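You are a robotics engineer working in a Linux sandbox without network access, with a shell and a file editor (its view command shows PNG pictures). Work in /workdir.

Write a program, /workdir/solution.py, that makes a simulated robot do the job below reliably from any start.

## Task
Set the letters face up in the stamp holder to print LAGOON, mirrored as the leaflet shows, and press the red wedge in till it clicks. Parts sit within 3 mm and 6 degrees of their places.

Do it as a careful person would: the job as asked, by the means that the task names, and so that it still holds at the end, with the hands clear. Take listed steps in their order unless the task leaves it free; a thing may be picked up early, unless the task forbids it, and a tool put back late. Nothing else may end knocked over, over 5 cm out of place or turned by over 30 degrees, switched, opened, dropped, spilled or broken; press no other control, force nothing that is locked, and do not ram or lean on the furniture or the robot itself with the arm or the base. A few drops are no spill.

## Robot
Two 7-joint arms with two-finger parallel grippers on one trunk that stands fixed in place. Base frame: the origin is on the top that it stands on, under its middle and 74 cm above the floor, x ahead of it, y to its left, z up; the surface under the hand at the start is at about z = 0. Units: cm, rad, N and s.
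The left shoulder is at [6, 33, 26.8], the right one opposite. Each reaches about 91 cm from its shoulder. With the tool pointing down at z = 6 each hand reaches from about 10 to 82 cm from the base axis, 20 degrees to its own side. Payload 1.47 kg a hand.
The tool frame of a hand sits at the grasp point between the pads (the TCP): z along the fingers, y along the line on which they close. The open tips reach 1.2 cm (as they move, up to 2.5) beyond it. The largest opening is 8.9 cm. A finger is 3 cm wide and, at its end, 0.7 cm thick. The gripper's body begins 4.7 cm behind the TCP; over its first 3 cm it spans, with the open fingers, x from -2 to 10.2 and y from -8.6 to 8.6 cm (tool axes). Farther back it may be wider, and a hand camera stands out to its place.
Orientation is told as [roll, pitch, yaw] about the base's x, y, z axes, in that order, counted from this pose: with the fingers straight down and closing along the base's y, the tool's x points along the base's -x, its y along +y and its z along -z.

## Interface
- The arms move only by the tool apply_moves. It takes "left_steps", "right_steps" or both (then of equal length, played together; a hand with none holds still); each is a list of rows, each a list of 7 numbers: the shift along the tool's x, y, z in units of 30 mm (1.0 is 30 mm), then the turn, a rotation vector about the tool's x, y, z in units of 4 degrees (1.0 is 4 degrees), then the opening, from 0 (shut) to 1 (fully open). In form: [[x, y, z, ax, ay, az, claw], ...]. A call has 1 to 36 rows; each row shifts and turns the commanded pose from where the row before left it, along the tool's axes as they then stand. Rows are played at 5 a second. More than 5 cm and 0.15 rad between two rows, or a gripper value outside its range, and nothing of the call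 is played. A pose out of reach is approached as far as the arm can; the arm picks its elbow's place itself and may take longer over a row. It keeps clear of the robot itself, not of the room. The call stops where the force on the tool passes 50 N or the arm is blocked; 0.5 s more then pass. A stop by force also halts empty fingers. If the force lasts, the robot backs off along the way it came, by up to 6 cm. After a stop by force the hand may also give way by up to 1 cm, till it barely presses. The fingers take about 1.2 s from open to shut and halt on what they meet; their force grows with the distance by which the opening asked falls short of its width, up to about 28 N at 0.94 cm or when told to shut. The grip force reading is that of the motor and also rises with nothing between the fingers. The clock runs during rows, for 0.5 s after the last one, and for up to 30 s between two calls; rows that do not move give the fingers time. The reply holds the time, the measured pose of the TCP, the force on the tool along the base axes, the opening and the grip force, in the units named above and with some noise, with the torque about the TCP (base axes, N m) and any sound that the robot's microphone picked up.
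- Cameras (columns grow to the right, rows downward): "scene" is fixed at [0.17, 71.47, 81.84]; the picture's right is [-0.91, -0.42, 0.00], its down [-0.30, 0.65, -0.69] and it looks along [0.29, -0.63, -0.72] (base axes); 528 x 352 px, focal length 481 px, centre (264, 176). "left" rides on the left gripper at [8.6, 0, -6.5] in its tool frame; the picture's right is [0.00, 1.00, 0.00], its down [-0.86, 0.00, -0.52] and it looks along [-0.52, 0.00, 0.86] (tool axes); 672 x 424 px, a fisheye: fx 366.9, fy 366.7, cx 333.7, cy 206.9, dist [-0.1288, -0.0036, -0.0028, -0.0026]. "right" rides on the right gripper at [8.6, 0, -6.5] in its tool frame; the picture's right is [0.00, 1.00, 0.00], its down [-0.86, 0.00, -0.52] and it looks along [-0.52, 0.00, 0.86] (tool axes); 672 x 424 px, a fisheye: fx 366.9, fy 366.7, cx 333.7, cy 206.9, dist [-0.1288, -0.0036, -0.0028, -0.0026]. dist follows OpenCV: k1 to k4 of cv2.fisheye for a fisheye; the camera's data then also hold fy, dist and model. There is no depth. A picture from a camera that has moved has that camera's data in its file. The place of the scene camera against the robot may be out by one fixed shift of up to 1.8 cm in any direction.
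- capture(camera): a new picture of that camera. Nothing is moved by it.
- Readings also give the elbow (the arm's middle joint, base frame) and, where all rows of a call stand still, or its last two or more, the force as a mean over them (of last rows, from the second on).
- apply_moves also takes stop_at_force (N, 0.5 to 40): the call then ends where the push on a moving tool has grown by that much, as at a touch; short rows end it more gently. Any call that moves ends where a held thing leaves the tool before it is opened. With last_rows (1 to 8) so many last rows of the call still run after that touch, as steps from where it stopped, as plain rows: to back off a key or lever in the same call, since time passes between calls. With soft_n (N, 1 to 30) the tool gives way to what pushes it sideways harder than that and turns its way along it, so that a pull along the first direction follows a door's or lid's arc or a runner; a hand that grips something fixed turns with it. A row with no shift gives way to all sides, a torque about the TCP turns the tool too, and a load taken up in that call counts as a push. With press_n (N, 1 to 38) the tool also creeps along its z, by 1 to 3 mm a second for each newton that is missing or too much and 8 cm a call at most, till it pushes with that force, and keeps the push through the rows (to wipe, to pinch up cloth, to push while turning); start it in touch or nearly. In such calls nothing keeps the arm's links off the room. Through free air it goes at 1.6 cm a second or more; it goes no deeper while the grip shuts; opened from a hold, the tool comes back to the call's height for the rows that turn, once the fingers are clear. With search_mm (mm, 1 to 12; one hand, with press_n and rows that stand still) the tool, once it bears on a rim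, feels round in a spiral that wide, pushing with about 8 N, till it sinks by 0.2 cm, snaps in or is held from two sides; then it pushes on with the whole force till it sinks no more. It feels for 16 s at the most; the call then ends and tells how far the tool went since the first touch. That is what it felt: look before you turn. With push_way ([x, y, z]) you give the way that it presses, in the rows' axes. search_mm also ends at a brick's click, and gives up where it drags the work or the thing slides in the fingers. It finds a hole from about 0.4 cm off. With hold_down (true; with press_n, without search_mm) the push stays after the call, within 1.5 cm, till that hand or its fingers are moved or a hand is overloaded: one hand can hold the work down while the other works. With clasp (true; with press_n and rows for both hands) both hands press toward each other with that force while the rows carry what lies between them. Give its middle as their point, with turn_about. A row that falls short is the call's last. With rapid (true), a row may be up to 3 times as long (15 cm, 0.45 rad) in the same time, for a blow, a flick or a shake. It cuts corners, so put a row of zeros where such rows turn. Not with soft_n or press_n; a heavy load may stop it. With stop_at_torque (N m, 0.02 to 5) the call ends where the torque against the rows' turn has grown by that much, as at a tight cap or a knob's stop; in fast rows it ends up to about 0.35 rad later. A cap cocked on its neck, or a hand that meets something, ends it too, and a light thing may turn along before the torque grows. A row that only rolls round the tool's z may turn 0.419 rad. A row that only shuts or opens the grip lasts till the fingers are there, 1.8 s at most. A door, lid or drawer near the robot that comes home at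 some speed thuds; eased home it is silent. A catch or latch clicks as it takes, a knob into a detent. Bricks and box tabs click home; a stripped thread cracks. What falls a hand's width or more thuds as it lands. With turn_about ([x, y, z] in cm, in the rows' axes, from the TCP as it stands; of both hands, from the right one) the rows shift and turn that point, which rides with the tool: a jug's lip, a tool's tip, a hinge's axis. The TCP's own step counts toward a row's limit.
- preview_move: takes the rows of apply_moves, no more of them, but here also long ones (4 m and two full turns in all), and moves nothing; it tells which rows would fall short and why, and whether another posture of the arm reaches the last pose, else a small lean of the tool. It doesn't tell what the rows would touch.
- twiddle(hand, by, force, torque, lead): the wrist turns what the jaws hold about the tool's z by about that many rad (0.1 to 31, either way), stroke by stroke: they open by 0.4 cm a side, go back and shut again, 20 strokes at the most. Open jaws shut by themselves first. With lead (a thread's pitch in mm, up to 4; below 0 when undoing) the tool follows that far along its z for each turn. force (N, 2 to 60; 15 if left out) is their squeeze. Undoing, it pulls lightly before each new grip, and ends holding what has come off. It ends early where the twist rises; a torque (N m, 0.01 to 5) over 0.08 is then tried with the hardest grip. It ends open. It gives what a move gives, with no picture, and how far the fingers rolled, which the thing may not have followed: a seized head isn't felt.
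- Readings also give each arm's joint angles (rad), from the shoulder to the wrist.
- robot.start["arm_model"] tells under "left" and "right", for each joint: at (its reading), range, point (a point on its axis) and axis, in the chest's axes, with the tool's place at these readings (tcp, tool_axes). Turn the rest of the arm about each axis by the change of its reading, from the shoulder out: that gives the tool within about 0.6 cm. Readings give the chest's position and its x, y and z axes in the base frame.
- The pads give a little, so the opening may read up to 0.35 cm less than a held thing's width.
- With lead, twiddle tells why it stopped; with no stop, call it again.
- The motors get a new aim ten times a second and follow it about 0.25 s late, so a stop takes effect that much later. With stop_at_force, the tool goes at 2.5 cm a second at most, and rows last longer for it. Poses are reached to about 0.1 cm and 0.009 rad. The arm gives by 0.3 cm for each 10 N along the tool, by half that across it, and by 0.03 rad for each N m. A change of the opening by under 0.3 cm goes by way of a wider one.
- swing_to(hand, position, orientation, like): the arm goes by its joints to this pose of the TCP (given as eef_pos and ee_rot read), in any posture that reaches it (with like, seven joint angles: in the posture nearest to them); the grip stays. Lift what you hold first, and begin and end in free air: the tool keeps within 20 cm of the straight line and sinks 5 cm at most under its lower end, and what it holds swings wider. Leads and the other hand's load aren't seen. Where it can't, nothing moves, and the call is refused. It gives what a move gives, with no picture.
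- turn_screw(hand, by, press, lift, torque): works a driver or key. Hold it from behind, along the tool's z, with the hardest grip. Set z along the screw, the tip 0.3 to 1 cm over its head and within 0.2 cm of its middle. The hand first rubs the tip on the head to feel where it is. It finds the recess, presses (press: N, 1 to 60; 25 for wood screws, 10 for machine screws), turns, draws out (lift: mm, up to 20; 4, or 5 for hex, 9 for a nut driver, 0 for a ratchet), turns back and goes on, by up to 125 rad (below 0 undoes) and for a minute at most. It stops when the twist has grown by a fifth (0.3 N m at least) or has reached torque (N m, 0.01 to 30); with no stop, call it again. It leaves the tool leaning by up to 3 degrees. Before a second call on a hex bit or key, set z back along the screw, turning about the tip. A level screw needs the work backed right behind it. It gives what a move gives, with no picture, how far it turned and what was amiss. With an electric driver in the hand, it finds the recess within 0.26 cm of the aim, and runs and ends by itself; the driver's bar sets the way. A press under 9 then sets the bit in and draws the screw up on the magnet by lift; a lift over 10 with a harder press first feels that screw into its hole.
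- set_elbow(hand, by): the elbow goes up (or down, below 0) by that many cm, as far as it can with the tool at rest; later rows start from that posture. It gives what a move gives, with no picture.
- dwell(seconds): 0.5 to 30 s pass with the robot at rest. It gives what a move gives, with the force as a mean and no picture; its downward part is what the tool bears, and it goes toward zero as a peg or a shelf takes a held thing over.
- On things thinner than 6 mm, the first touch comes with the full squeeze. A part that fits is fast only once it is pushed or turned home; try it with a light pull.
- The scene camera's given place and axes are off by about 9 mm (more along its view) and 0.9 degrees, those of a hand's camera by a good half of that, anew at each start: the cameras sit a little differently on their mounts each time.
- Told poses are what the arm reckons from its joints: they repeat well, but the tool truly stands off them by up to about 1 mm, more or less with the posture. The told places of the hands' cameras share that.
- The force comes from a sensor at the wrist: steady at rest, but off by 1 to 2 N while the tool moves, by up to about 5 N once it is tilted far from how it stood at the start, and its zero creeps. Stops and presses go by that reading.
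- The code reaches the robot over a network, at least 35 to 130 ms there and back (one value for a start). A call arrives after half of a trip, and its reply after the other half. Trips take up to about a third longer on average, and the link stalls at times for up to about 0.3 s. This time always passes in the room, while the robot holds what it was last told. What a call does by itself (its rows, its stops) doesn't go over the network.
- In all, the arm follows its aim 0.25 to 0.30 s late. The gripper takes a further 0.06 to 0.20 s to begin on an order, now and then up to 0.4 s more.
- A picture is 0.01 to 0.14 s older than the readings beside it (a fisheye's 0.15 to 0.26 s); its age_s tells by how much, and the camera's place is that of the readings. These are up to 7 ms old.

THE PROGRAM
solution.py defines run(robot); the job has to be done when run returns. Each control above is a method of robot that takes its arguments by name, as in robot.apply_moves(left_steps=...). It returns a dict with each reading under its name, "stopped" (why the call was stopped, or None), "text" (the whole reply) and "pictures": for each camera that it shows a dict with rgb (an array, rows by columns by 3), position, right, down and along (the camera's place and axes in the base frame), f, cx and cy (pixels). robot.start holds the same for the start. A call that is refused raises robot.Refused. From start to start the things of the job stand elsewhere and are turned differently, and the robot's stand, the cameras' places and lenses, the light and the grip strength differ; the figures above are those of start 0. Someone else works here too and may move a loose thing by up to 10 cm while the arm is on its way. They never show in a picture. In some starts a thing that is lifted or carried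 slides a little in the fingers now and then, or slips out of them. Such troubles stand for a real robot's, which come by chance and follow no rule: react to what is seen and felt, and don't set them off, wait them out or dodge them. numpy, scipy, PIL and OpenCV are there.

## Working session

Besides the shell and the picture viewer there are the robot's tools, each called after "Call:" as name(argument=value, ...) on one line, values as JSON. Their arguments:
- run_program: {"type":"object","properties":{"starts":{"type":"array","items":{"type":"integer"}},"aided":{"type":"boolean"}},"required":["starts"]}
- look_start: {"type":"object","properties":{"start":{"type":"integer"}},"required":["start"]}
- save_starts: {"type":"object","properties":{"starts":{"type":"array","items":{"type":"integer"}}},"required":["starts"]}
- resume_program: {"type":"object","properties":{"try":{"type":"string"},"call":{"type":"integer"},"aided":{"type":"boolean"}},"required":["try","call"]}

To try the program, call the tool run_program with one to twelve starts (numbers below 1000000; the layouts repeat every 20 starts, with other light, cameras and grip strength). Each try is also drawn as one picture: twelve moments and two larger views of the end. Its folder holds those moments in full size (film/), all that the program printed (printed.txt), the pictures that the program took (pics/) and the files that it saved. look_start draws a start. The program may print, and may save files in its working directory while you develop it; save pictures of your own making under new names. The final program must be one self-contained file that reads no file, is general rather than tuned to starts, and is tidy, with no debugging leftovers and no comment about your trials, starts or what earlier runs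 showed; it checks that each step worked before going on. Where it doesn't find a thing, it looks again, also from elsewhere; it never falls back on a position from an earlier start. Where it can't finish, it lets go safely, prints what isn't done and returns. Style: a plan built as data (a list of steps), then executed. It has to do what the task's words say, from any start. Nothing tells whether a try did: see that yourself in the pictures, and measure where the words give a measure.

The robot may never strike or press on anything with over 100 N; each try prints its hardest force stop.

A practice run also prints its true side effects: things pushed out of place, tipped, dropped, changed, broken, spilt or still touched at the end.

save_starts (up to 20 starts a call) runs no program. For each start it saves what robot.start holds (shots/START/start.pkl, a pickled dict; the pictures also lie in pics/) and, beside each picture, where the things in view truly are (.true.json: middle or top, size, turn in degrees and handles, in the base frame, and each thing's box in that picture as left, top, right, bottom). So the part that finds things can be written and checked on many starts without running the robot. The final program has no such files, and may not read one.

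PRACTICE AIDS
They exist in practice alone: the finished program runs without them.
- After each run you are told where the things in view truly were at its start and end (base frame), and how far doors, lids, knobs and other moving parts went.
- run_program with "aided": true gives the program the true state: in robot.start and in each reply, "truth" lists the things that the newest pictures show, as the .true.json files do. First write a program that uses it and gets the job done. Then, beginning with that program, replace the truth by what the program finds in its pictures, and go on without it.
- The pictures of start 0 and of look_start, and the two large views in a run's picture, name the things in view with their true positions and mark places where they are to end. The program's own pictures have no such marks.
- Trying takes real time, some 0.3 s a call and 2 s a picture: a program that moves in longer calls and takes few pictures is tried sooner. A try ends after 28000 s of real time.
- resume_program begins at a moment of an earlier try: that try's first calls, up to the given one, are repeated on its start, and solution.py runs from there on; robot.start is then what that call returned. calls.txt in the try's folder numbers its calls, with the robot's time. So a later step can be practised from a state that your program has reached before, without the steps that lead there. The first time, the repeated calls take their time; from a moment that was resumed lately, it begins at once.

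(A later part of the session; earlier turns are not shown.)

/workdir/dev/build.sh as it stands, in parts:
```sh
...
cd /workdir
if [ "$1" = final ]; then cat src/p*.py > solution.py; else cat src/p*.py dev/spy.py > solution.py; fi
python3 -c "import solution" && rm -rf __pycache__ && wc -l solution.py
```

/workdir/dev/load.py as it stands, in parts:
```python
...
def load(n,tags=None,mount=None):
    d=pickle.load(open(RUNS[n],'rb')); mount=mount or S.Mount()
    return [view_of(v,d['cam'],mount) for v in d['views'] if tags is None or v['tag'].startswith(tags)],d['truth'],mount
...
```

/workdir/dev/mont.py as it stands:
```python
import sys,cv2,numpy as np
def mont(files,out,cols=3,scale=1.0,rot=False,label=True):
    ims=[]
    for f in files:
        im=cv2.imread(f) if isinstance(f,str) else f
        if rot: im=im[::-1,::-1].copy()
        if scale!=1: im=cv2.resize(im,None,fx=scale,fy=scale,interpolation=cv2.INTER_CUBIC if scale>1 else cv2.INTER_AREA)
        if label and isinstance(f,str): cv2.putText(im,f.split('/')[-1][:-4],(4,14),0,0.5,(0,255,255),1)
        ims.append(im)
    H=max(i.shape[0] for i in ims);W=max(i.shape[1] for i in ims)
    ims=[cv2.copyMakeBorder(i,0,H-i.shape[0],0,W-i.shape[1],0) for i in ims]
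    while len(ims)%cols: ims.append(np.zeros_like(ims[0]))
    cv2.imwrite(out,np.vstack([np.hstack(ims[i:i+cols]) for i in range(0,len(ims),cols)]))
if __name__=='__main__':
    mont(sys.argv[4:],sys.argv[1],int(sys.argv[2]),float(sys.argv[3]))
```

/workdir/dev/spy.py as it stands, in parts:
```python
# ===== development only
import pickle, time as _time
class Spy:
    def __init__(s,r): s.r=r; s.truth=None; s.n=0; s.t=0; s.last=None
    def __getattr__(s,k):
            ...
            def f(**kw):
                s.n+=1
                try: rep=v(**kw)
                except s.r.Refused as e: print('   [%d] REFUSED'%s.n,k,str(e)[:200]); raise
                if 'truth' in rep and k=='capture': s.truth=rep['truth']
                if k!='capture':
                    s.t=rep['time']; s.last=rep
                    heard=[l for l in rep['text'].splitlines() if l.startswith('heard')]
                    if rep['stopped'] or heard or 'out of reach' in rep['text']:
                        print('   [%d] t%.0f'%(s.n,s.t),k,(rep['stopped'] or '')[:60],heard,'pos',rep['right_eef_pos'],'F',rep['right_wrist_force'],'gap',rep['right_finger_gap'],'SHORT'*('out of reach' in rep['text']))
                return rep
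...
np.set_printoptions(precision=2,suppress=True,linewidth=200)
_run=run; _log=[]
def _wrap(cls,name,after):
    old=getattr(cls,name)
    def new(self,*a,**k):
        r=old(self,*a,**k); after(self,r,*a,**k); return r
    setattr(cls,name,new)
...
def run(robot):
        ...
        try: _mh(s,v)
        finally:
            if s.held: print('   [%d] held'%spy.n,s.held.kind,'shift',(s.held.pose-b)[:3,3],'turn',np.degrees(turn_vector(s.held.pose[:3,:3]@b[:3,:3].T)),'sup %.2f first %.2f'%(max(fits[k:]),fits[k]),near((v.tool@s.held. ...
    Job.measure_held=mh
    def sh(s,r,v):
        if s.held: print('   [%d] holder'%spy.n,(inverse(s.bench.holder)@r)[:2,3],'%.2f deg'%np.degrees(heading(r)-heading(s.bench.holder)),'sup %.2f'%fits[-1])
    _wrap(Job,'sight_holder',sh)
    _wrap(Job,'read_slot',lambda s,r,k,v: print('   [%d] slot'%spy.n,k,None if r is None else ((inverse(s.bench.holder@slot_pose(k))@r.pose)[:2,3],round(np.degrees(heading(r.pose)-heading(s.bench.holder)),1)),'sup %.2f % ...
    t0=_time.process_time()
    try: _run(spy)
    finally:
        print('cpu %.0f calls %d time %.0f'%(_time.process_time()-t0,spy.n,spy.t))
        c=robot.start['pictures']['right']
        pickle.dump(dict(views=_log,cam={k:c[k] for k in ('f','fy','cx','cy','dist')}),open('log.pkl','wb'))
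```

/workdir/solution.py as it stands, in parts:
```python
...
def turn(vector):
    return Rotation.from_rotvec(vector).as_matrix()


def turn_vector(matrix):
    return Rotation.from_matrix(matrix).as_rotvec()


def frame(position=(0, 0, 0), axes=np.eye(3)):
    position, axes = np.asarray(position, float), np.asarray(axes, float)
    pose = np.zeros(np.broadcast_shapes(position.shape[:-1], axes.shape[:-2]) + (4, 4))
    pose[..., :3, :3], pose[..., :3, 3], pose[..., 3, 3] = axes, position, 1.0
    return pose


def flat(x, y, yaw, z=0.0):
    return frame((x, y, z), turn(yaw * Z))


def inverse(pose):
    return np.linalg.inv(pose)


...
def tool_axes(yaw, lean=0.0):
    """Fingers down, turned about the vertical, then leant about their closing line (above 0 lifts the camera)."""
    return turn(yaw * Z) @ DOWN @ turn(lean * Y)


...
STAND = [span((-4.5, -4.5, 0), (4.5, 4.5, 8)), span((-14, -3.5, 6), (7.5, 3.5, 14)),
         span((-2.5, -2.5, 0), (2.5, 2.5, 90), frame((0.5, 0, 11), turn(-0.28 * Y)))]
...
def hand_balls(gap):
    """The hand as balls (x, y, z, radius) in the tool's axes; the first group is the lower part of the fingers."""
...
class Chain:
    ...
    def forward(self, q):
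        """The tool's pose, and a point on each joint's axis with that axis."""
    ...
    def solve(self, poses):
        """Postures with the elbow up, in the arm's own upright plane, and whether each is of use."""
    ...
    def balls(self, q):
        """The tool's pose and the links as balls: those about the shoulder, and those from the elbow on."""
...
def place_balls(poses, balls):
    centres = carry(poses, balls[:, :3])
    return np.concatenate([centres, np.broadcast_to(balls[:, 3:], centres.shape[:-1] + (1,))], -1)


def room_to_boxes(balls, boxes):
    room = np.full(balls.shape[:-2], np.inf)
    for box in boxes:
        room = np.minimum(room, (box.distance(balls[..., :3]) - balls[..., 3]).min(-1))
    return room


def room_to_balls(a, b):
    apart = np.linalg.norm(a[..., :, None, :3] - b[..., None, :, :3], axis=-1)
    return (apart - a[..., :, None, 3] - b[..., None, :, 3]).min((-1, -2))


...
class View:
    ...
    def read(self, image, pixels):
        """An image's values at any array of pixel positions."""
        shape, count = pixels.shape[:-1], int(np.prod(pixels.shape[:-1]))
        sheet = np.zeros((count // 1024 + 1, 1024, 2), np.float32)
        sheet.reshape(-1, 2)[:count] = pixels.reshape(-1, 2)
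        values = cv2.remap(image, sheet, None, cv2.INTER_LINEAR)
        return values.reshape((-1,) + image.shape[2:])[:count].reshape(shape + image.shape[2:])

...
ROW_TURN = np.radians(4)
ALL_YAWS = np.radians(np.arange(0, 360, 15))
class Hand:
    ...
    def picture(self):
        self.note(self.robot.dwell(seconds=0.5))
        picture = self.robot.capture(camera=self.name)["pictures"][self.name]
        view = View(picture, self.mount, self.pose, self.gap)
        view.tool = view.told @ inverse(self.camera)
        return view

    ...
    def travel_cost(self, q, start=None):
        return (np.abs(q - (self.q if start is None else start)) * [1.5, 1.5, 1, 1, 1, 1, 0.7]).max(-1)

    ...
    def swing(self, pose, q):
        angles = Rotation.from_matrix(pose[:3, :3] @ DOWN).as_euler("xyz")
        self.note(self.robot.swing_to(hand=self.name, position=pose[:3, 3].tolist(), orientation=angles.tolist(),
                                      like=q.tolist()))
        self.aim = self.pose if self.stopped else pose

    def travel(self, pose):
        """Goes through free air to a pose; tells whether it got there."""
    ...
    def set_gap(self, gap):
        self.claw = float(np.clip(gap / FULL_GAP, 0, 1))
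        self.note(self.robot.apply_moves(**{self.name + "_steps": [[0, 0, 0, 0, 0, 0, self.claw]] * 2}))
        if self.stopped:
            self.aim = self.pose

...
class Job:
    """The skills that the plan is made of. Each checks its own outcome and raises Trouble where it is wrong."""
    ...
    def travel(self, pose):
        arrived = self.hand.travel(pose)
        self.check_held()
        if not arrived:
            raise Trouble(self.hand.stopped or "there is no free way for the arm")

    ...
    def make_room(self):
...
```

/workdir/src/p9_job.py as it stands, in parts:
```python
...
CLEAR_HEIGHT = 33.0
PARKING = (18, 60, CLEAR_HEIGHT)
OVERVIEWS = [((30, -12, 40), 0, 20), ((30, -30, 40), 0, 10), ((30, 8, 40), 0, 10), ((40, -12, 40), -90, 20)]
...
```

View /workdir/runs/011_start0/film.png

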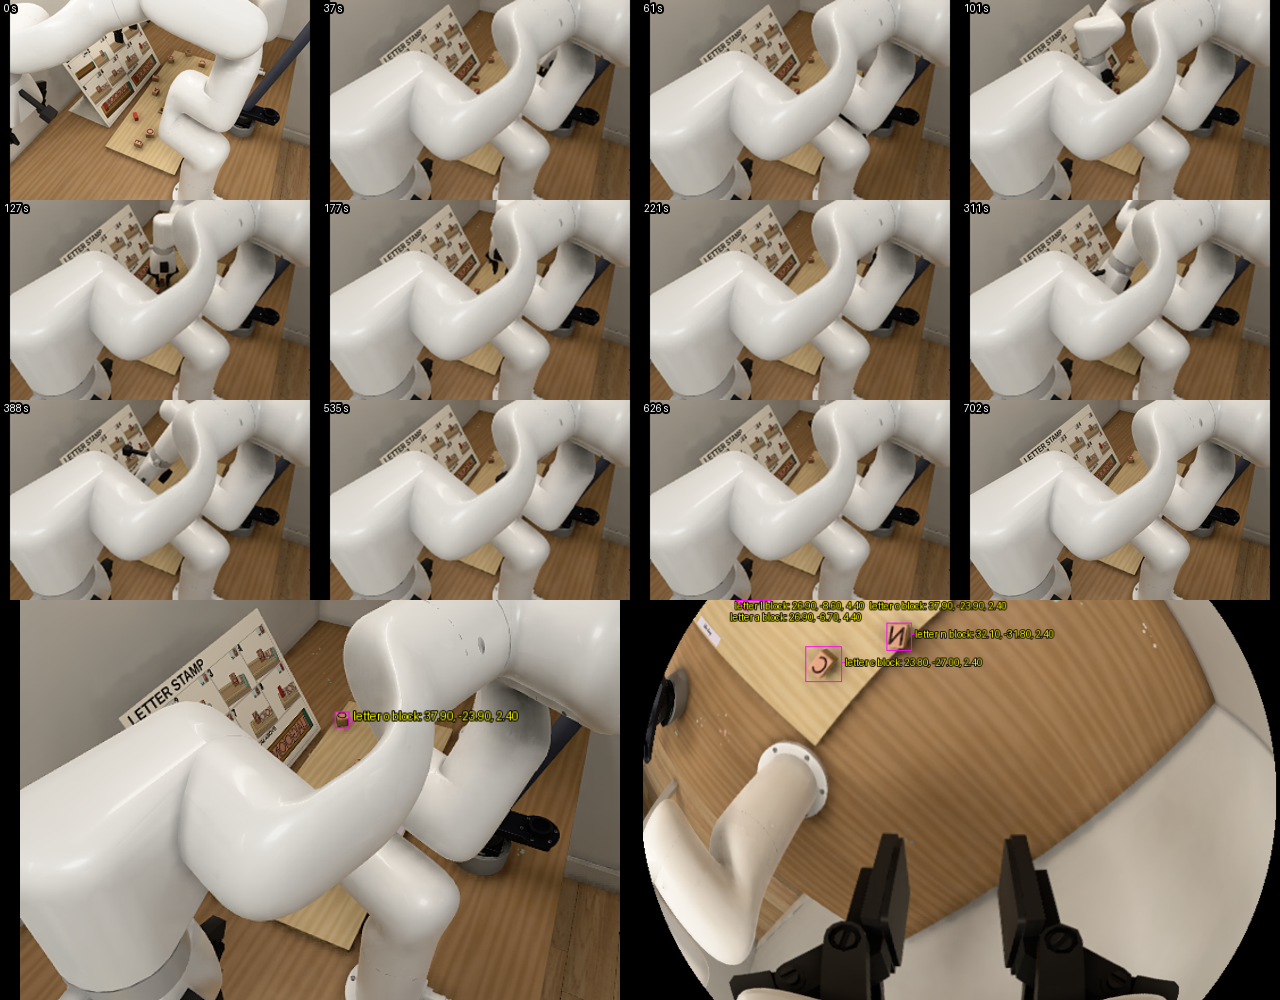

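```bash
cd /workdir; sed -n '35,42p;109,131p;153,156p' runs/011_start0/calls.txt | cut -c1-400; ls runs/011_start0
```

```text
35 43.5 s dwell
36 43.6 s capture
37 46.5 s swing_to
38 47.6 s dwell
39 47.8 s capture
40 54.6 s swing_to
41 55.7 s dwell
42 55.8 s capture
109 163.1 s apply_moves
110 164.2 s apply_moves
111 165.3 s dwell
112 165.4 s capture
113 166.4 s apply_moves
114 168.2 s apply_moves
115 171.7 s apply_moves
116 172.5 s apply_moves
117 174.9 s apply_moves
118 176.3 s apply_moves
119 177.4 s apply_moves
120 178.5 s dwell
121 178.6 s capture
122 179.7 s apply_moves
123 182.3 s swing_to
124 183.4 s dwell
125 183.5 s capture
126 184.6 s apply_moves
127 186.5 s apply_moves
128 188.2 s apply_moves
129 189.7 s apply_moves
130 192.3 s swing_to
131 193.4 s dwell
153 221.4 s capture
154 223.2 s swing_to
155 224.3 s dwell
156 224.4 s capture
calls.txt
film
film.png
log.pkl
pics
printed.txt
solution.py
```

```bash
cd /workdir; python3 - <<'E'
p='dev/spy.py'; s=open(p).read()
s=s.replace('''                s.n+=1
                try: rep=v(**kw)
                except s.r.Refused as e: print('   [%d] REFUSED'%s.n,k,str(e)[:200]); raise
''','''                try: rep=v(**kw)
                except s.r.Refused as e:
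                    print('   [%d] REFUSED'%s.n,k,str(e)[:60],{a:np.array(b) for a,b in kw.items()}); _calls.append((s.n,k,kw,'refused',s.last and {a:b for a,b in s.last.items() if a!='pictures'})); raise
                s.n+=1; _calls.append((s.n,k,kw,None,{a:b for a,b in rep.items() if a!='pictures'}))
''').replace("_run=run; _log=[]","_run=run; _log=[]; _calls=[]").replace("dict(views=_log,","dict(views=_log,calls=_calls,")
s=s.replace("    t0=_time.process_time()\n","""    if VERBOSE: _wrap(Hand,'line',lambda s,r,p,*a,**k: print('      line to',p[:3,3],'miss',(s.pose-p)[:3,3],np.degrees(turn_vector(s.pose[:3,:3]@p[:3,:3].T))))
    t0=_time.process_time()
""").replace("import pickle, time as _time","import pickle, time as _time\nVERBOSE=False")
open(p,'w').write(s)
E
cat > dev/e6.py <<'E'
def run(robot):
    np.set_printoptions(precision=2,suppress=True,linewidth=200)
    job=Job(robot); job.make_room(); R,L=job.hand,job.spare
    B=job.bench; B.holder=flat(26.8,-2,-np.pi/2); B.leaflet=flat(42.4,0,np.radians(-92)); B.mapped=True
    print('left',L.q,L.pose[:3,3])
    def prev(pose):
        step=inverse(R.aim)@pose
        return robot.preview_move(right_steps=[[*(step[:3,3]/3).tolist(),*(turn_vector(step[:3,:3])/ROW_TURN).tolist(),1.0]])['text']
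    for park in ((18,60,33),(40,50,36),(-5,62,33),(30,58,45)):
        poses=frame(park,[tool_axes(y) for y in ALL_YAWS]); q,u=L.chain.solve(poses)
        print('PARK',park,any(map(L.travel,poses[u][np.argsort(L.travel_cost(q[u]))][:6])),L.q)
        for p in ((22,21,9),(18,21,9),(14,21,9),(10.5,21,9),(10.5,16,9),(10.5,10,9),(14,26,9),(18,28,9)):
            for yaw in (0,-90):
                R.travel(frame((28,10,20),tool_axes(np.radians(yaw))))
                pose=frame(p,tool_axes(np.radians(yaw))); q,u=R.chain.solve(pose)
                tool,near,far=R.chain.balls(q); body=place_balls(tool,hand_balls(R.gap)[1]); ot,on,of=L.chain.balls(L.q)
                txt=prev(pose)
                try: R.swing(pose,q[0]); ok='ok'
                except robot.Refused: ok='REFUSED'
                print(p,yaw,u,ok,'stand %.1f other %.1f'%(room_to_boxes(np.concatenate([body,far],1),STAND)[0],room_to_balls(np.concatenate([body,far],1),np.concatenate([on,of],1))[0]),R.stopped,txt[:230].replace('\n',' '))
        R.travel(frame((30,-10,25),tool_axes(0)))
E
cat src/p*.py dev/e6.py > solution.py
```

```text
(no output)
```

Call:
run_program(starts=[0], aided=true)

```text
start 0: the program ran to its end; ended at 236 s after 203 calls; force stops 0; side effects: none; picture: runs/012_start0/film.png
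truly, at the start (base frame, cm): letter l block middle [38.5, -9.0, 2.4], turned -79.0 degrees; letter a block middle [34.9, -1.6, 2.4], turned -3.0 degrees; letter o block middle [37.9, -23.9, 2.4], turned 36.0 degrees; letter o block middle [27.7, 18.3, 2.4], turned 110.0 degrees; letter n block middle [32.1, -31.8, 2.4], turned 125.0 degrees; red locking wedge middle [36.0, 13.6, 2.3], turned -136.0 degrees; letter stamp leaflet middle [52.0, -0.2, 13.3], turned -92.0 degrees; stamp holder middle [26.8, -2.0, 2.6], turned -90.0 degrees; stamp project board middle [26.8, -2.0, 1.0], turned -90.0 degrees; letter e block middle [29.3, 24.0, 2.4], turned -90.0 degrees; letter m block middle [19.3, 15.5, 2.4], turned -90.0 degrees; letter c block middle [23.8, -27.0, 2.4], turned -90.0 degrees
truly, at the end (base frame, cm): letter l block middle [38.5, -9.0, 2.4], turned -79.0 degrees; letter a block middle [34.9, -1.6, 2.4], turned -3.0 degrees; letter g block middle [10.4, 21.2, 1.2], turned -146.0 degrees; letter o block middle [37.9, -23.9, 2.4], turned 36.0 degrees; letter o block middle [27.7, 18.3, 2.4], turned 110.0 degrees; letter n block middle [32.1, -31.8, 2.4], turned 125.0 degrees; red locking wedge middle [36.0, 13.6, 2.3], turned -136.0 degrees; stamp holder middle [26.8, -2.0, 2.6], turned -90.0 degrees; stamp project board middle [26.8, -2.0, 1.0], turned -90.0 degrees; letter stamp leaflet middle [52.0, -0.2, 13.3], turned -92.0 degrees; letter c block middle [23.8, -27.0, 2.4], turned -90.0 degrees; letter m block middle [19.3, 15.5, 2.4], turned -90.0 degrees; letter e block middle [29.3, 24.0, 2.4], turned -90.0 degrees
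right hand would fall short: row 1 (row 1: the arm would meet the other arm; short by 4.7 cm and 0.0 rad; no clear posture reaches the last pose from here; it does with the tool turned by [0.192, 0.192, 0.0] rad about the base axe
(10.5, 21, 9) 0 [ True] REFUSED stand 7.8 other -0.2  right hand would fall short: row 1 (row 1: the arm would meet the other arm; short by 7.2 cm and 0.0 rad; no clear posture reaches the last pose from here; it does with the tool turned by [0.262, 0.0, 0.0] rad about the base axes)
(10.5, 21, 9) -90 [ True] REFUSED stand 7.8 other -1.8  right hand would fall short: row 1 (row 1: the arm would meet the other arm; short by 9.2 cm and 0.0 rad; no clear posture reaches the last pose from here; it does with the tool turned by [0.367, 0.367, 0.0] rad about the base axe
(10.5, 16, 9) 0 [ True] REFUSED stand 4.3 other 4.2  right hand would fall short: row 1 (row 1: the arm would meet the other arm; short by 0.5 cm and 0.0 rad; no clear posture reaches the last pose from here; it does with the tool turned by [0.0, 0.262, 0.0] rad about the base axes)
(10.5, 16, 9) -90 [ True] REFUSED stand 5.9 other 2.3  right hand would fall short: row 1 (row 1: the arm would meet the other arm; short by 0.5 cm and 0.0 rad; no clear posture reaches the last pose from here; it does with the tool turned by [0.0, 0.262, 0.0] rad about the base axes)
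(10.5, 10, 9) 0 [ True] ok stand 1.1 other 9.9  every row is in reach
(10.5, 10, 9) -90 [ True] ok stand 4.6 other 8.0  every row is in reach
(14, 26, 9) 0 [ True] REFUSED stand 9.3 other -0.7  right hand would fall short: row 1 (row 1: the arm would meet the other arm; short by 8.5 cm and 0.0 rad; no clear posture reaches the last pose from here)
(14, 26, 9) -90 [ True] REFUSED stand 9.3 other -0.7  right hand would fall short: row 1 (row 1: the arm would meet the other arm; short by 8.8 cm and 0.0 rad; no clear posture reaches the last pose from here)
(18, 28, 9) 0 [ True] REFUSED stand 8.9 other -1.4  right hand would fall short: row 1 (row 1: the arm would meet the other arm; short by 7.6 cm and 0.0 rad; no clear posture reaches the last pose from here; it does with the tool turned by [0.192, 0.192, 0.0] rad about the base axe
(18, 28, 9) -90 [ True] REFUSED stand 8.9 other 0.1  right hand would fall short: row 1 (row 1: the arm would meet the other arm; short by 7.4 cm and 0.0 rad; no clear posture reaches the last pose from here; it does with the tool turned by [0.0, 0.524, 0.0] rad about the base axes)
```

```bash
cd /workdir; sed -e 's/right hand would fall short: row 1 (row 1: //; s/; no clear posture reaches the last pose from here//; s/it does with the tool turned by//' runs/012_start0/printed.txt | cut -c1-170
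```

```text
left [-1.15 -0.63 -0.01  2.3  -0.    1.46  1.99] [17.95 60.04 32.98]
PARK (18, 60, 33) True [-1.15 -0.63 -0.    2.3  -0.    1.47  1.99]
(22, 21, 9) 0 [ True] ok stand 12.9 other 6.7  every row is in reach
(22, 21, 9) -90 [ True] ok stand 12.9 other 8.0  every row is in reach
(18, 21, 9) 0 [ True] REFUSED stand 12.4 other 5.1  the arm would meet the other arm; short by 1.9 cm and 0.0 rad;  [0.0, 0.262, 0.0] rad about the base axes)
(18, 21, 9) -90 [ True] REFUSED stand 12.4 other 5.1  the arm would meet the other arm; short by 1.9 cm and 0.0 rad;  [0.0, 0.262, 0.0] rad about the base axes)
(14, 21, 9) 0 [ True] REFUSED stand 10.2 other 2.4  the arm would meet the other arm; short by 5.0 cm and 0.0 rad;  [0.192, 0.192, 0.0] rad about the base axe
(14, 21, 9) -90 [ True] REFUSED stand 10.2 other 1.3  the arm would meet the other arm; short by 5.0 cm and 0.0 rad;  [0.192, 0.192, 0.0] rad about the base axe
(10.5, 21, 9) 0 [ True] REFUSED stand 7.8 other -0.2  the arm would meet the other arm; short by 8.0 cm and 0.0 rad;  [0.367, 0.367, 0.0] rad about the base axe
(10.5, 21, 9) -90 [ True] REFUSED stand 7.8 other -1.8  the arm would meet the other arm; short by 8.9 cm and 0.0 rad;  [0.0, 0.524, 0.0] rad about the base axes)
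(10.5, 16, 9) 0 [ True] REFUSED stand 4.3 other 2.7  the arm would meet the other arm; short by 3.5 cm and 0.0 rad;  [0.0, 0.262, 0.0] rad about the base axes)
(10.5, 16, 9) -90 [ True] REFUSED stand 5.9 other 2.3  the arm would meet the other arm; short by 3.5 cm and 0.0 rad;  [0.0, 0.262, 0.0] rad about the base axes)
(10.5, 10, 9) 0 [ True] ok stand 1.1 other 7.3  every row is in reach
(10.5, 10, 9) -90 [ True] ok stand 4.6 other 7.3  every row is in reach
(14, 26, 9) 0 [ True] REFUSED stand 9.3 other -0.6  the arm would meet the other arm; short by 9.0 cm and 0.0 rad)
(14, 26, 9) -90 [ True] REFUSED stand 9.3 other -0.6  the arm would meet the other arm; short by 9.0 cm and 0.0 rad)
(18, 28, 9) 0 [ True] REFUSED stand 8.9 other -1.4  the arm would meet the other arm; short by 7.1 cm and 0.0 rad;  [0.367, 0.367, 0.0] rad about the base axe
(18, 28, 9) -90 [ True] REFUSED stand 8.9 other 0.1  the arm would meet the other arm; short by 7.9 cm and 0.0 rad;  [0.0, 0.524, 0.0] rad about the base axes)
PARK (40, 50, 36) True [-0.46 -0.33  0.    1.99  0.    1.47  2.42]
(22, 21, 9) 0 [ True] ok stand 12.9 other 6.7  every row is in reach
(22, 21, 9) -90 [ True] ok stand 12.9 other 8.0  every row is in reach
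(18, 21, 9) 0 [ True] ok stand 12.4 other 5.1  every row is in reach
(18, 21, 9) -90 [ True] REFUSED stand 12.4 other 5.1  the arm would meet the other arm; short by 1.0 cm and 0.0 rad;  [0.0, 0.262, 0.0] rad about the base axes)
(14, 21, 9) 0 [ True] REFUSED stand 10.2 other 2.4  the arm would meet the other arm; short by 4.1 cm and 0.0 rad;  [0.0, 0.262, 0.0] rad about the base axes)
(14, 21, 9) -90 [ True] REFUSED stand 10.2 other 1.3  the arm would meet the other arm; short by 4.2 cm and 0.0 rad;  [0.192, 0.192, 0.0] rad about the base axe
(10.5, 21, 9) 0 [ True] REFUSED stand 7.8 other -0.2  the arm would meet the other arm; short by 7.3 cm and 0.0 rad;  [0.367, 0.367, 0.0] rad about the base axe
(10.5, 21, 9) -90 [ True] REFUSED stand 7.8 other -1.8  the arm would meet the other arm; short by 6.9 cm and 0.0 rad;  [0.0, 0.524, 0.0] rad about the base axes)
(10.5, 16, 9) 0 [ True] REFUSED stand 4.3 other 4.2  the arm would meet the other arm; short by 1.1 cm and 0.0 rad;  [0.0, 0.262, 0.0] rad about the base axes)
(10.5, 16, 9) -90 [ True] REFUSED stand 5.9 other 2.3  the arm would meet the other arm; short by 1.1 cm and 0.0 rad;  [0.0, 0.262, 0.0] rad about the base axes)
(10.5, 10, 9) 0 [ True] ok stand 1.1 other 9.9  every row is in reach
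(10.5, 10, 9) -90 [ True] ok stand 4.6 other 8.0  every row is in reach
(14, 26, 9) 0 [ True] REFUSED stand 9.3 other -0.6  the arm would meet the other arm; short by 9.0 cm and 0.0 rad)
(14, 26, 9) -90 [ True] REFUSED stand 9.3 other -0.6  the arm would meet the other arm; short by 8.1 cm and 0.0 rad)
(18, 28, 9) 0 [ True] REFUSED stand 8.9 other -1.4  the arm would meet the other arm; short by 8.8 cm and 0.0 rad;  [0.192, 0.192, 0.0] rad about the base axe
(18, 28, 9) -90 [ True] REFUSED stand 8.9 other 0.1  the arm would meet the other arm; short by 5.1 cm and 0.0 rad;  [0.0, 0.524, 0.0] rad about the base axes)
PARK (-5, 62, 33) True [-1.87 -0.57 -0.05  2.27 -0.03  1.45 -0.59]
(22, 21, 9) 0 [ True] ok stand 12.9 other 4.8  every row is in reach
(22, 21, 9) -90 [ True] ok stand 12.9 other 4.8  every row is in reach
(18, 21, 9) 0 [ True] REFUSED stand 12.4 other 1.4  the arm would meet the other arm; short by 2.0 cm and 0.0 rad;  [0.0, 0.262, 0.0] rad about the base axes)
(18, 21, 9) -90 [ True] REFUSED stand 12.4 other 1.4  the arm would meet the other arm; short by 2.0 cm and 0.0 rad;  [0.0, 0.262, 0.0] rad about the base axes)
(14, 21, 9) 0 [ True] REFUSED stand 10.2 other -1.7  the arm would meet the other arm; short by 4.3 cm and 0.0 rad;  [0.0, 0.262, 0.0] rad about the base axes)
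(14, 21, 9) -90 [ True] REFUSED stand 10.2 other -1.7  the arm would meet the other arm; short by 4.3 cm and 0.0 rad;  [0.0, 0.262, 0.0] rad about the base axes)
(10.5, 21, 9) 0 [ True] REFUSED stand 7.8 other -3.6  the arm would meet the other arm; short by 5.8 cm and 0.0 rad;  [0.192, 0.192, 0.0] rad about the base axe
(10.5, 21, 9) -90 [ True] REFUSED stand 7.8 other -3.6  the arm would meet the other arm; short by 5.8 cm and 0.0 rad;  [0.0, 0.524, 0.0] rad about the base axes)
(10.5, 16, 9) 0 [ True] ok stand 4.3 other 0.5  every row is in reach
(10.5, 16, 9) -90 [ True] ok stand 5.9 other 0.5  every row is in reach
(10.5, 10, 9) 0 [ True] ok stand 1.1 other 5.3  every row is in reach
(10.5, 10, 9) -90 [ True] ok stand 4.6 other 5.3  every row is in reach
(14, 26, 9) 0 [ True] REFUSED stand 9.3 other -3.0  the arm would meet the other arm; short by 9.3 cm and 0.0 rad)
(14, 26, 9) -90 [ True] REFUSED stand 9.3 other -3.0  the arm would meet the other arm; short by 9.3 cm and 0.0 rad)
(18, 28, 9) 0 [ True] REFUSED stand 8.9 other -1.4  the arm would meet the other arm; short by 8.2 cm and 0.0 rad;  [0.0, 0.524, 0.0] rad about the base axes)
(18, 28, 9) -90 [ True] REFUSED stand 8.9 other -1.3  the arm would meet the other arm; short by 8.2 cm and 0.0 rad;  [0.0, 0.524, 0.0] rad about the base axes)
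PARK (30, 58, 45) True [-0.8  -0.35 -0.    1.75 -0.    1.75  1.56]
(22, 21, 9) 0 [ True] ok stand 12.9 other 6.7  every row is in reach
(22, 21, 9) -90 [ True] ok stand 12.9 other 8.0  every row is in reach
(18, 21, 9) 0 [ True] REFUSED stand 12.4 other 5.1  the arm would meet the other arm; short by 1.2 cm and 0.0 rad;  [-0.192, 0.192, 0.0] rad about the base ax
(18, 21, 9) -90 [ True] REFUSED stand 12.4 other 5.1  the arm would meet the other arm; short by 1.2 cm and 0.0 rad;  [0.0, 0.262, 0.0] rad about the base axes)
(14, 21, 9) 0 [ True] REFUSED stand 10.2 other 2.4  the arm would meet the other arm; short by 4.8 cm and 0.0 rad;  [0.192, 0.192, 0.0] rad about the base axe
(14, 21, 9) -90 [ True] REFUSED stand 10.2 other 1.3  the arm would meet the other arm; short by 4.7 cm and 0.0 rad;  [0.192, 0.192, 0.0] rad about the base axe
(10.5, 21, 9) 0 [ True] REFUSED stand 7.8 other -0.2  the arm would meet the other arm; short by 7.2 cm and 0.0 rad;  [0.262, 0.0, 0.0] rad about the base axes)
(10.5, 21, 9) -90 [ True] REFUSED stand 7.8 other -1.8  the arm would meet the other arm; short by 9.2 cm and 0.0 rad;  [0.367, 0.367, 0.0] rad about the base axe
(10.5, 16, 9) 0 [ True] REFUSED stand 4.3 other 4.2  the arm would meet the other arm; short by 0.5 cm and 0.0 rad;  [0.0, 0.262, 0.0] rad about the base axes)
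(10.5, 16, 9) -90 [ True] REFUSED stand 5.9 other 2.3  the arm would meet the other arm; short by 0.5 cm and 0.0 rad;  [0.0, 0.262, 0.0] rad about the base axes)
(10.5, 10, 9) 0 [ True] ok stand 1.1 other 9.9  every row is in reach
(10.5, 10, 9) -90 [ True] ok stand 4.6 other 8.0  every row is in reach
(14, 26, 9) 0 [ True] REFUSED stand 9.3 other -0.7  the arm would meet the other arm; short by 8.5 cm and 0.0 rad)
(14, 26, 9) -90 [ True] REFUSED stand 9.3 other -0.7  the arm would meet the other arm; short by 8.8 cm and 0.0 rad)
(18, 28, 9) 0 [ True] REFUSED stand 8.9 other -1.4  the arm would meet the other arm; short by 7.6 cm and 0.0 rad;  [0.192, 0.192, 0.0] rad about the base axe
(18, 28, 9) -90 [ True] REFUSED stand 8.9 other 0.1  the arm would meet the other arm; short by 7.4 cm and 0.0 rad;  [0.0, 0.524, 0.0] rad about the base axes)
```

View /workdir/runs/012_start0/film.png

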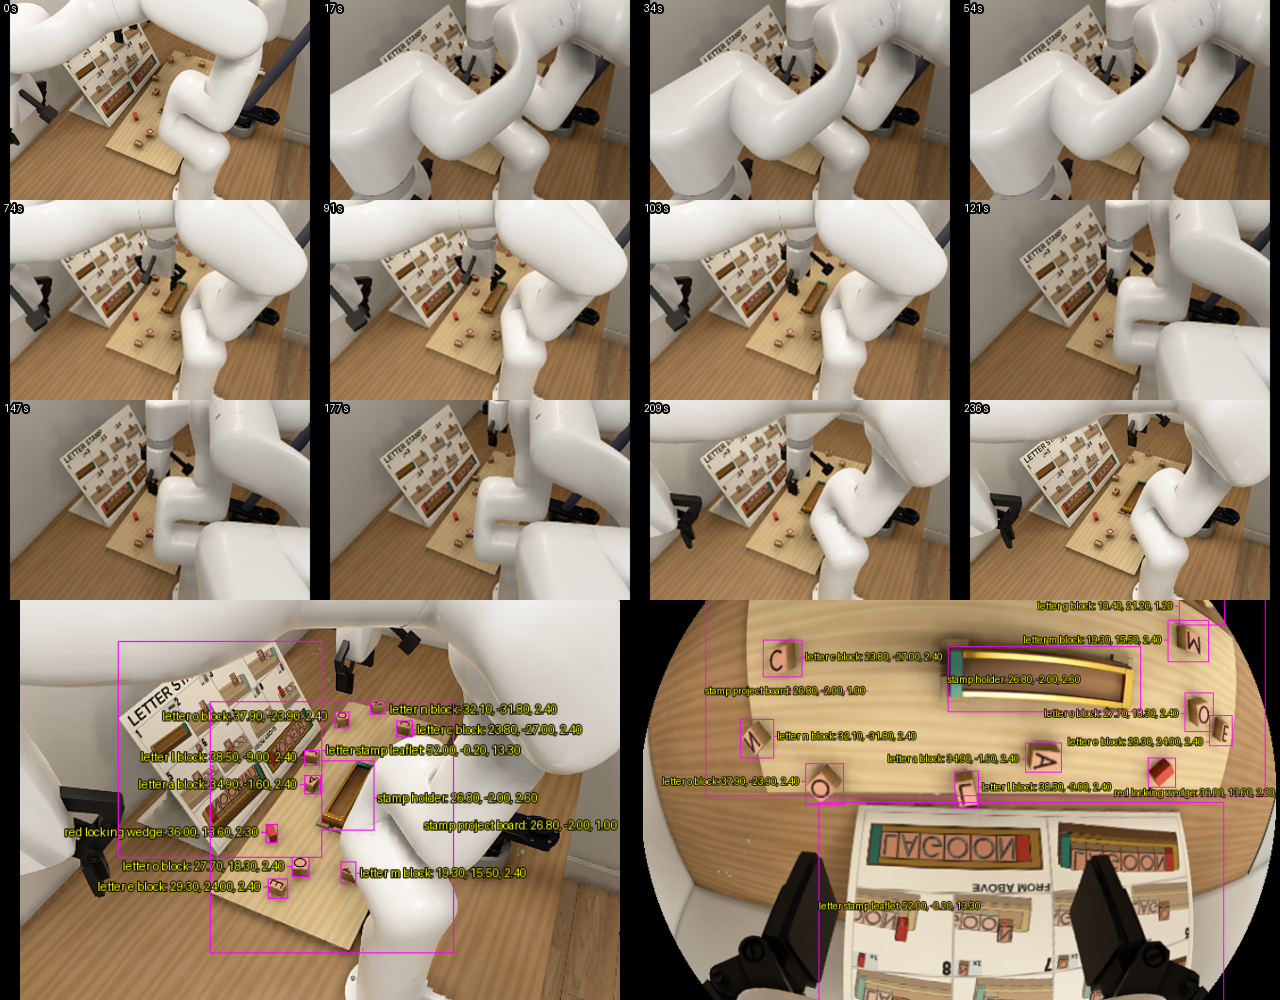

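```bash
cd /workdir; cat > dev/e7.py <<'E'
def run(robot):
    np.set_printoptions(precision=2,suppress=True,linewidth=200)
    job=Job(robot); job.make_room(); R,L=job.hand,job.spare
    for k,(b,q2,q4,q6) in enumerate(((40,-.6,2.0,0.1),(90,-.7,2.0,0.0),(90,-.7,1.6,-.7))):
        q=np.array([L.chain.sense*np.radians(b),q2,0,q4,0,q6,0]); pose=L.chain.forward(q)[0][0]; print(pose[:3,3],pose[:3,2])
        try: L.swing(pose,q)
        except robot.Refused as e: print(e)
        L.picture()
E
cat src/p*.py dev/e7.py > solution.py
```

```text
(no output)
```

Call:
run_program(starts=[0,7], aided=true)

```text
start 0: the program ran to its end; ended at 14 s after 12 calls; force stops 0; side effects: none; picture: runs/013_start0/film.png
truly, at the start (base frame, cm): letter l block middle [38.5, -9.0, 2.4], turned -79.0 degrees; letter a block middle [34.9, -1.6, 2.4], turned -3.0 degrees; letter o block middle [37.9, -23.9, 2.4], turned 36.0 degrees; letter o block middle [27.7, 18.3, 2.4], turned 110.0 degrees; letter n block middle [32.1, -31.8, 2.4], turned 125.0 degrees; red locking wedge middle [36.0, 13.6, 2.3], turned -136.0 degrees; letter stamp leaflet middle [52.0, -0.2, 13.3], turned -92.0 degrees; stamp holder middle [26.8, -2.0, 2.6], turned -90.0 degrees; stamp project board middle [26.8, -2.0, 1.0], turned -90.0 degrees; letter e block middle [29.3, 24.0, 2.4], turned -90.0 degrees; letter m block middle [19.3, 15.5, 2.4], turned -90.0 degrees; letter c block middle [23.8, -27.0, 2.4], turned -90.0 degrees
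truly, at the end (base frame, cm): letter l block middle [38.5, -9.0, 2.4], turned -79.0 degrees; letter a block middle [34.9, -1.6, 2.4], turned -3.0 degrees; letter g block middle [10.4, 21.2, 1.2], turned -146.0 degrees; letter o block middle [37.9, -23.9, 2.4], turned 36.0 degrees; letter o block middle [27.7, 18.3, 2.4], turned 110.0 degrees; letter n block middle [32.1, -31.8, 2.4], turned 125.0 degrees; red locking wedge middle [36.0, 13.6, 2.3], turned -136.0 degrees; letter stamp leaflet middle [52.0, -0.2, 13.3], turned -92.0 degrees; stamp holder middle [26.8, -2.0, 2.6], turned -90.0 degrees; stamp project board middle [26.8, -2.0, 1.0], turned -90.0 degrees; letter e block middle [29.3, 24.0, 2.4], turned -90.0 degrees; letter m block middle [19.3, 15.5, 2.4], turned -90.0 degrees
[39.94 61.5  76.72] [0.76 0.64 0.07]
[ 6.   70.83 83.14] [-0.    0.96  0.27]
[  6.    37.62 105.65] [-0.    0.2   0.98]

start 7: the program ran to its end; ended at 16 s after 12 calls; force stops 0; side effects: none; picture: runs/013_start7/film.png
truly, at the start (base frame, cm): letter l block middle [33.6, 0.4, 2.4], turned -54.0 degrees; letter a block middle [29.4, -31.9, 2.4], turned -120.0 degrees; letter g block middle [37.1, 22.3, 1.4], turned -22.0 degrees; letter o block middle [48.2, -22.7, 2.4], turned -175.0 degrees; letter o block middle [45.3, 13.2, 2.4], turned -121.0 degrees; letter n block middle [29.6, -26.1, 2.4], turned -49.0 degrees; red locking wedge middle [52.3, -16.7, 0.7], turned 175.0 degrees; stamp holder middle [36.8, -12.0, 2.6], turned -90.0 degrees; letter e block middle [39.3, 14.0, 2.4], turned -90.0 degrees; letter stamp leaflet middle [63.5, -8.8, 13.3], turned -90.0 degrees; stamp project board middle [36.8, -12.0, 1.0], turned -90.0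 degrees; letter m block middle [29.3, 5.5, 2.4], turned -90.0 degrees; letter c block middle [33.8, -37.0, 2.4], turned -90.0 degrees
truly, at the end (base frame, cm): letter l block middle [33.6, 0.4, 2.4], turned -54.0 degrees; letter a block middle [29.4, -31.9, 2.4], turned -120.0 degrees; letter g block middle [37.1, 22.3, 1.4], turned -22.0 degrees; letter o block middle [48.2, -22.7, 2.4], turned -175.0 degrees; letter o block middle [45.3, 13.2, 2.4], turned -121.0 degrees; letter n block middle [29.6, -26.1, 2.4], turned -49.0 degrees; red locking wedge middle [52.3, -16.7, 0.7], turned 175.0 degrees; letter stamp leaflet middle [63.5, -8.8, 13.3], turned -90.0 degrees; stamp holder middle [36.8, -12.0, 2.6], turned -90.0 degrees; stamp project board middle [36.8, -12.0, 1.0], turned -90.0 degrees; letter m block middle [29.3, 5.5, 2.4], turned -90.0 degrees; letter c block middle [33.8, -37.0, 2.4], turned -90.0 degrees; letter e block middle [39.3, 14.0, 2.4], turned -90.0 degrees
[39.9  61.48 76.75] [0.76 0.64 0.07]
[ 5.96 70.8  83.16] [-0.    0.96  0.27]
[  5.97  37.59 105.67] [-0.    0.2   0.98]
```

```bash
cd /workdir; python3 dev/mont.py m.png 3 0.8 $(ls runs/013_start0/pics/0{0[1-9],1?}_left.png runs/013_start7/pics/0{0[1-9],1?}_left.png 2>/dev/null)
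```

```text
(no output)
```

View /workdir/m.png

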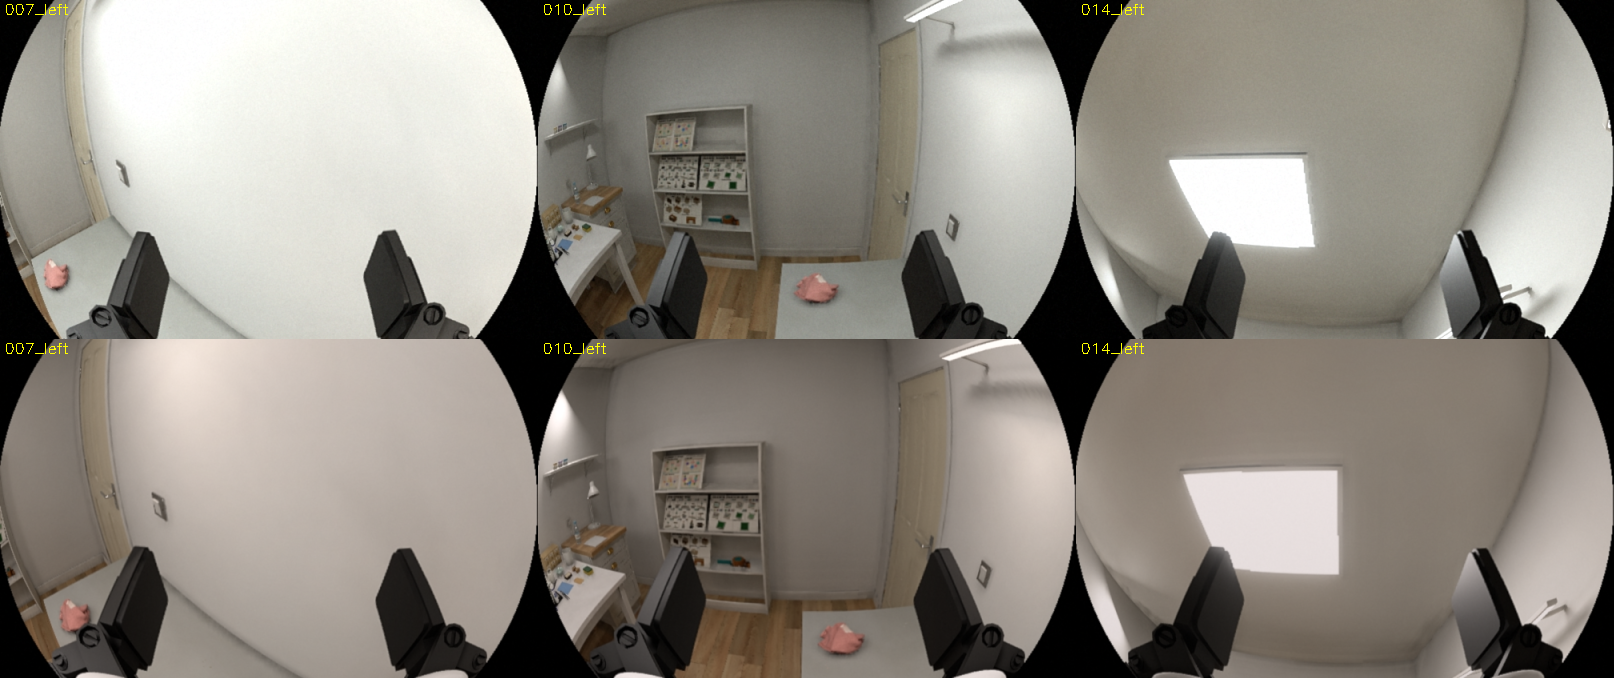

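```bash
cd /workdir; sed -i 's/^PARKING = (18, 60, CLEAR_HEIGHT)/PARKING = (-4, 84, 38)/' src/p9_job.py; cat > dev/e6.py <<'E'
def run(robot):
    import pickle
    np.set_printoptions(precision=2,suppress=True,linewidth=200)
    job=Job(robot); job.make_room(); R,L=job.hand,job.spare
    B=job.bench; B.holder=flat(26.8,-2,-np.pi/2); B.leaflet=flat(42.4,0,np.radians(-92)); B.mapped=True
    print('left',L.q,L.pose[:3,3]); rng=np.random.default_rng(0); out=[]
    def prev(pose):
        step=inverse(R.aim)@pose
        return robot.preview_move(right_steps=[[*(step[:3,3]/3).tolist(),*(turn_vector(step[:3,:3])/ROW_TURN).tolist(),R.claw]])['text']
    R.set_gap(4.0)
    for home,lo,hi in (((26,10,16),(6,14,3),(22,32,9)),((24,0,16),(6,-12,3),(16,12,9)),((30,-33,16),(9,-46,3),(24,-20,9))):
      for yaw in (0,-90,-180,-270):
        if not R.travel(frame(home,tool_axes(np.radians(yaw)))): continue
        k=0
        for _ in range(600):
            pose=frame(rng.uniform(lo,hi),turn(np.r_[rng.uniform(-.6,.6,2),0])@tool_axes(np.radians(yaw+rng.uniform(-40,40)))); q,u=R.chain.solve(pose)
            if not u[0] or abs(q[0,6]-R.q[6])>2: continue
            tool,near,far=R.chain.balls(q); fi,body=(place_balls(tool,b) for b in hand_balls(R.gap)); ot,on,of=L.chain.balls(L.q)
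            r=(room_to_boxes(np.concatenate([body,far,fi],1),STAND)[0],room_to_balls(np.concatenate([body,far,fi],1),np.concatenate([on,of],1))[0],room_to_balls(np.concatenate([body[:,:-2],fi],1),near[:,:9])[0])
            if min(r[0]+2,r[1]-2,r[2]+2)<0 or min(r[0]-5,r[1]-9,r[2]-5)>0: continue
            out.append((pose,q[0],L.q,r,prev(pose))); k+=1
            if k>=25: break
    pickle.dump(out,open('o.pkl','wb'))
E
cat src/p*.py dev/e6.py > solution.py
```

```text
(no output)
```

Call:
run_program(starts=[0], aided=true)

```text
start 0: the program ran to its end; ended at 77 s after 290 calls; force stops 0; side effects: none; picture: runs/014_start0/film.png
truly, at the start (base frame, cm): letter l block middle [38.5, -9.0, 2.4], turned -79.0 degrees; letter a block middle [34.9, -1.6, 2.4], turned -3.0 degrees; letter o block middle [37.9, -23.9, 2.4], turned 36.0 degrees; letter o block middle [27.7, 18.3, 2.4], turned 110.0 degrees; letter n block middle [32.1, -31.8, 2.4], turned 125.0 degrees; red locking wedge middle [36.0, 13.6, 2.3], turned -136.0 degrees; letter stamp leaflet middle [52.0, -0.2, 13.3], turned -92.0 degrees; stamp holder middle [26.8, -2.0, 2.6], turned -90.0 degrees; stamp project board middle [26.8, -2.0, 1.0], turned -90.0 degrees; letter e block middle [29.3, 24.0, 2.4], turned -90.0 degrees; letter m block middle [19.3, 15.5, 2.4], turned -90.0 degrees; letter c block middle [23.8, -27.0, 2.4], turned -90.0 degrees
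truly, at the end (base frame, cm): letter l block middle [38.5, -9.0, 2.4], turned -79.0 degrees; letter a block middle [34.9, -1.6, 2.4], turned -3.0 degrees; letter o block middle [37.9, -23.9, 2.4], turned 36.0 degrees; letter o block middle [27.7, 18.3, 2.4], turned 110.0 degrees; letter n block middle [32.1, -31.8, 2.4], turned 125.0 degrees; red locking wedge middle [36.0, 13.6, 2.3], turned -136.0 degrees; letter c block middle [23.8, -27.0, 2.4], turned -90.0 degrees; stamp holder middle [26.8, -2.0, 2.6], turned -90.0 degrees; stamp project board middle [26.8, -2.0, 1.0], turned -90.0 degrees; letter stamp leaflet middle [52.0, -0.2, 13.3], turned -92.0 degrees
left [-1.72  0.17 -0.05  1.4   0.01  1.57  1.64] [-3.74 84.01 38.07]
```

```bash
cd /workdir; python3 - <<'E'
import pickle,re,numpy as np,glob
o=pickle.load(open(sorted(glob.glob('runs/*/o.pkl'))[-1],'rb')); print(len(o))
rows=[]
for pose,q,lq,r,t in o:
    m=re.search(r'row 1: ([^;]*); short by ([\d.]+) cm and ([\d.]+)',t)
    rows.append((r,m.groups() if m else None,'no clear posture' in t,pose[:3,3]))
for k,name in enumerate(('stand','other','own')):
    sel=sorted([x for x in rows if np.argmin(np.array(x[0])-[1.5,6,1])==k],key=lambda x:x[0][k])
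    print(name,len(sel))
    print(' '.join('%.1f%s'%(x[0][k],'' if x[1] is None else '*%s(%s)'%(x[1][0].split()[-2][:3]+x[1][0].split()[-1][:3],x[1][1])) for x in sel))
print(set(x[1][0] for x in rows if x[1]))
E
```

```text
275
stand 98
-1.9 -1.8 -1.8 -1.8 -1.7 -1.7 -1.5 -1.5 -1.4 -1.4 -1.3 -1.2 -1.2 -1.2 -1.2 -1.0 -1.0 -1.0 -0.9*robbod(1.0) -0.8 -0.8 -0.7 -0.4 -0.2 -0.1 -0.0 -0.0 0.0 0.0 0.0 0.2 0.2 0.2 0.3 0.3 0.5 0.5 0.6 0.7 0.7 0.7 0.8 0.8 0.8 0.9 0.9 0.9 0.9 1.2 1.4 1.4 1.5 1.5 1.5 1.6 1.6 1.6 1.8 1.8 1.9 1.9 2.0 2.2 2.2 2.2 2.3 2.4 2.4 2.5 2.5 2.5 2.5 2.6 2.7 2.7 2.7 2.8 2.8 2.8 3.0 3.1 3.1 3.3 3.3 3.4 3.4 3.5 3.6 3.6 3.6 3.7 3.9 3.9 3.9 4.0 4.1 4.3 4.6
other 102
2.0 2.1*robbod(1.7) 2.1*robbod(1.1) 2.3 2.3 2.5 2.6*otharm(2.4) 2.6 2.7 2.7*otharm(4.5) 2.7 2.9*otharm(0.7) 3.0*robbod(0.7) 3.0 3.1 3.1 3.1 3.2 3.4 3.4 3.5 3.6 3.7 3.7 3.7 3.9 4.0 4.1 4.1 4.3 4.4 4.4 4.6 4.6 4.8 4.9 4.9 4.9 4.9 5.0 5.0 5.0 5.1 5.1 5.2 5.5 5.5 5.6 5.6 5.6 5.7 5.7 5.9 5.9 5.9 6.0 6.0 6.1 6.3 6.4 6.4 6.5 6.5 6.6 6.6 6.6 6.7 6.7 6.7 6.8 6.9 6.9 7.0 7.1 7.1 7.2 7.4 7.4 7.4 7.4 7.4 7.4 7.4 7.6 7.6 7.7 7.8 7.8 7.9 7.9 8.0 8.0 8.1 8.2 8.3 8.4 8.5 8.6 8.6 8.8 8.9 8.9
own 75
-1.9*thesho(13.1) -1.5*robbod(6.0) -0.6*robbod(6.9) -0.3*robbod(4.3) -0.2*robbod(6.1) -0.2*robbod(9.0) -0.0*robbod(8.6) 0.2*robbod(6.1) 0.3*robbod(7.1) 0.4*robbod(4.3) 0.4*robbod(3.8) 0.9*robbod(0.8) 1.1*robbod(4.0) 1.2*robbod(3.0) 1.3*robbod(6.9) 1.3*robbod(2.6) 1.5*robbod(3.0) 1.6*robbod(6.2) 1.6*robbod(6.1) 1.8*robbod(1.6) 2.0*robbod(1.9) 2.3*robbod(4.5) 2.3*robbod(1.5) 2.5*robbod(2.3) 2.7*robbod(1.3) 2.7*robbod(1.0) 2.8 2.8 2.9 3.1*robbod(0.5) 3.2 3.2 3.2 3.2 3.3 3.3*robbod(0.4) 3.3 3.5 3.6 3.6 3.6 3.8 3.9 3.9 3.9 3.9 4.0 4.0 4.0 4.1 4.1 4.1 4.1 4.2 4.2 4.4 4.4 4.4 4.4 4.5 4.6 4.6 4.7 4.7 4.7 4.7 4.7 4.7 4.8 4.8 4.9 4.9 4.9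 4.9 5.0
{'joint 2, 4 at its end (1 is at the shoulder)', "the arm would meet the robot's body", 'the arm would meet the other arm'}
```

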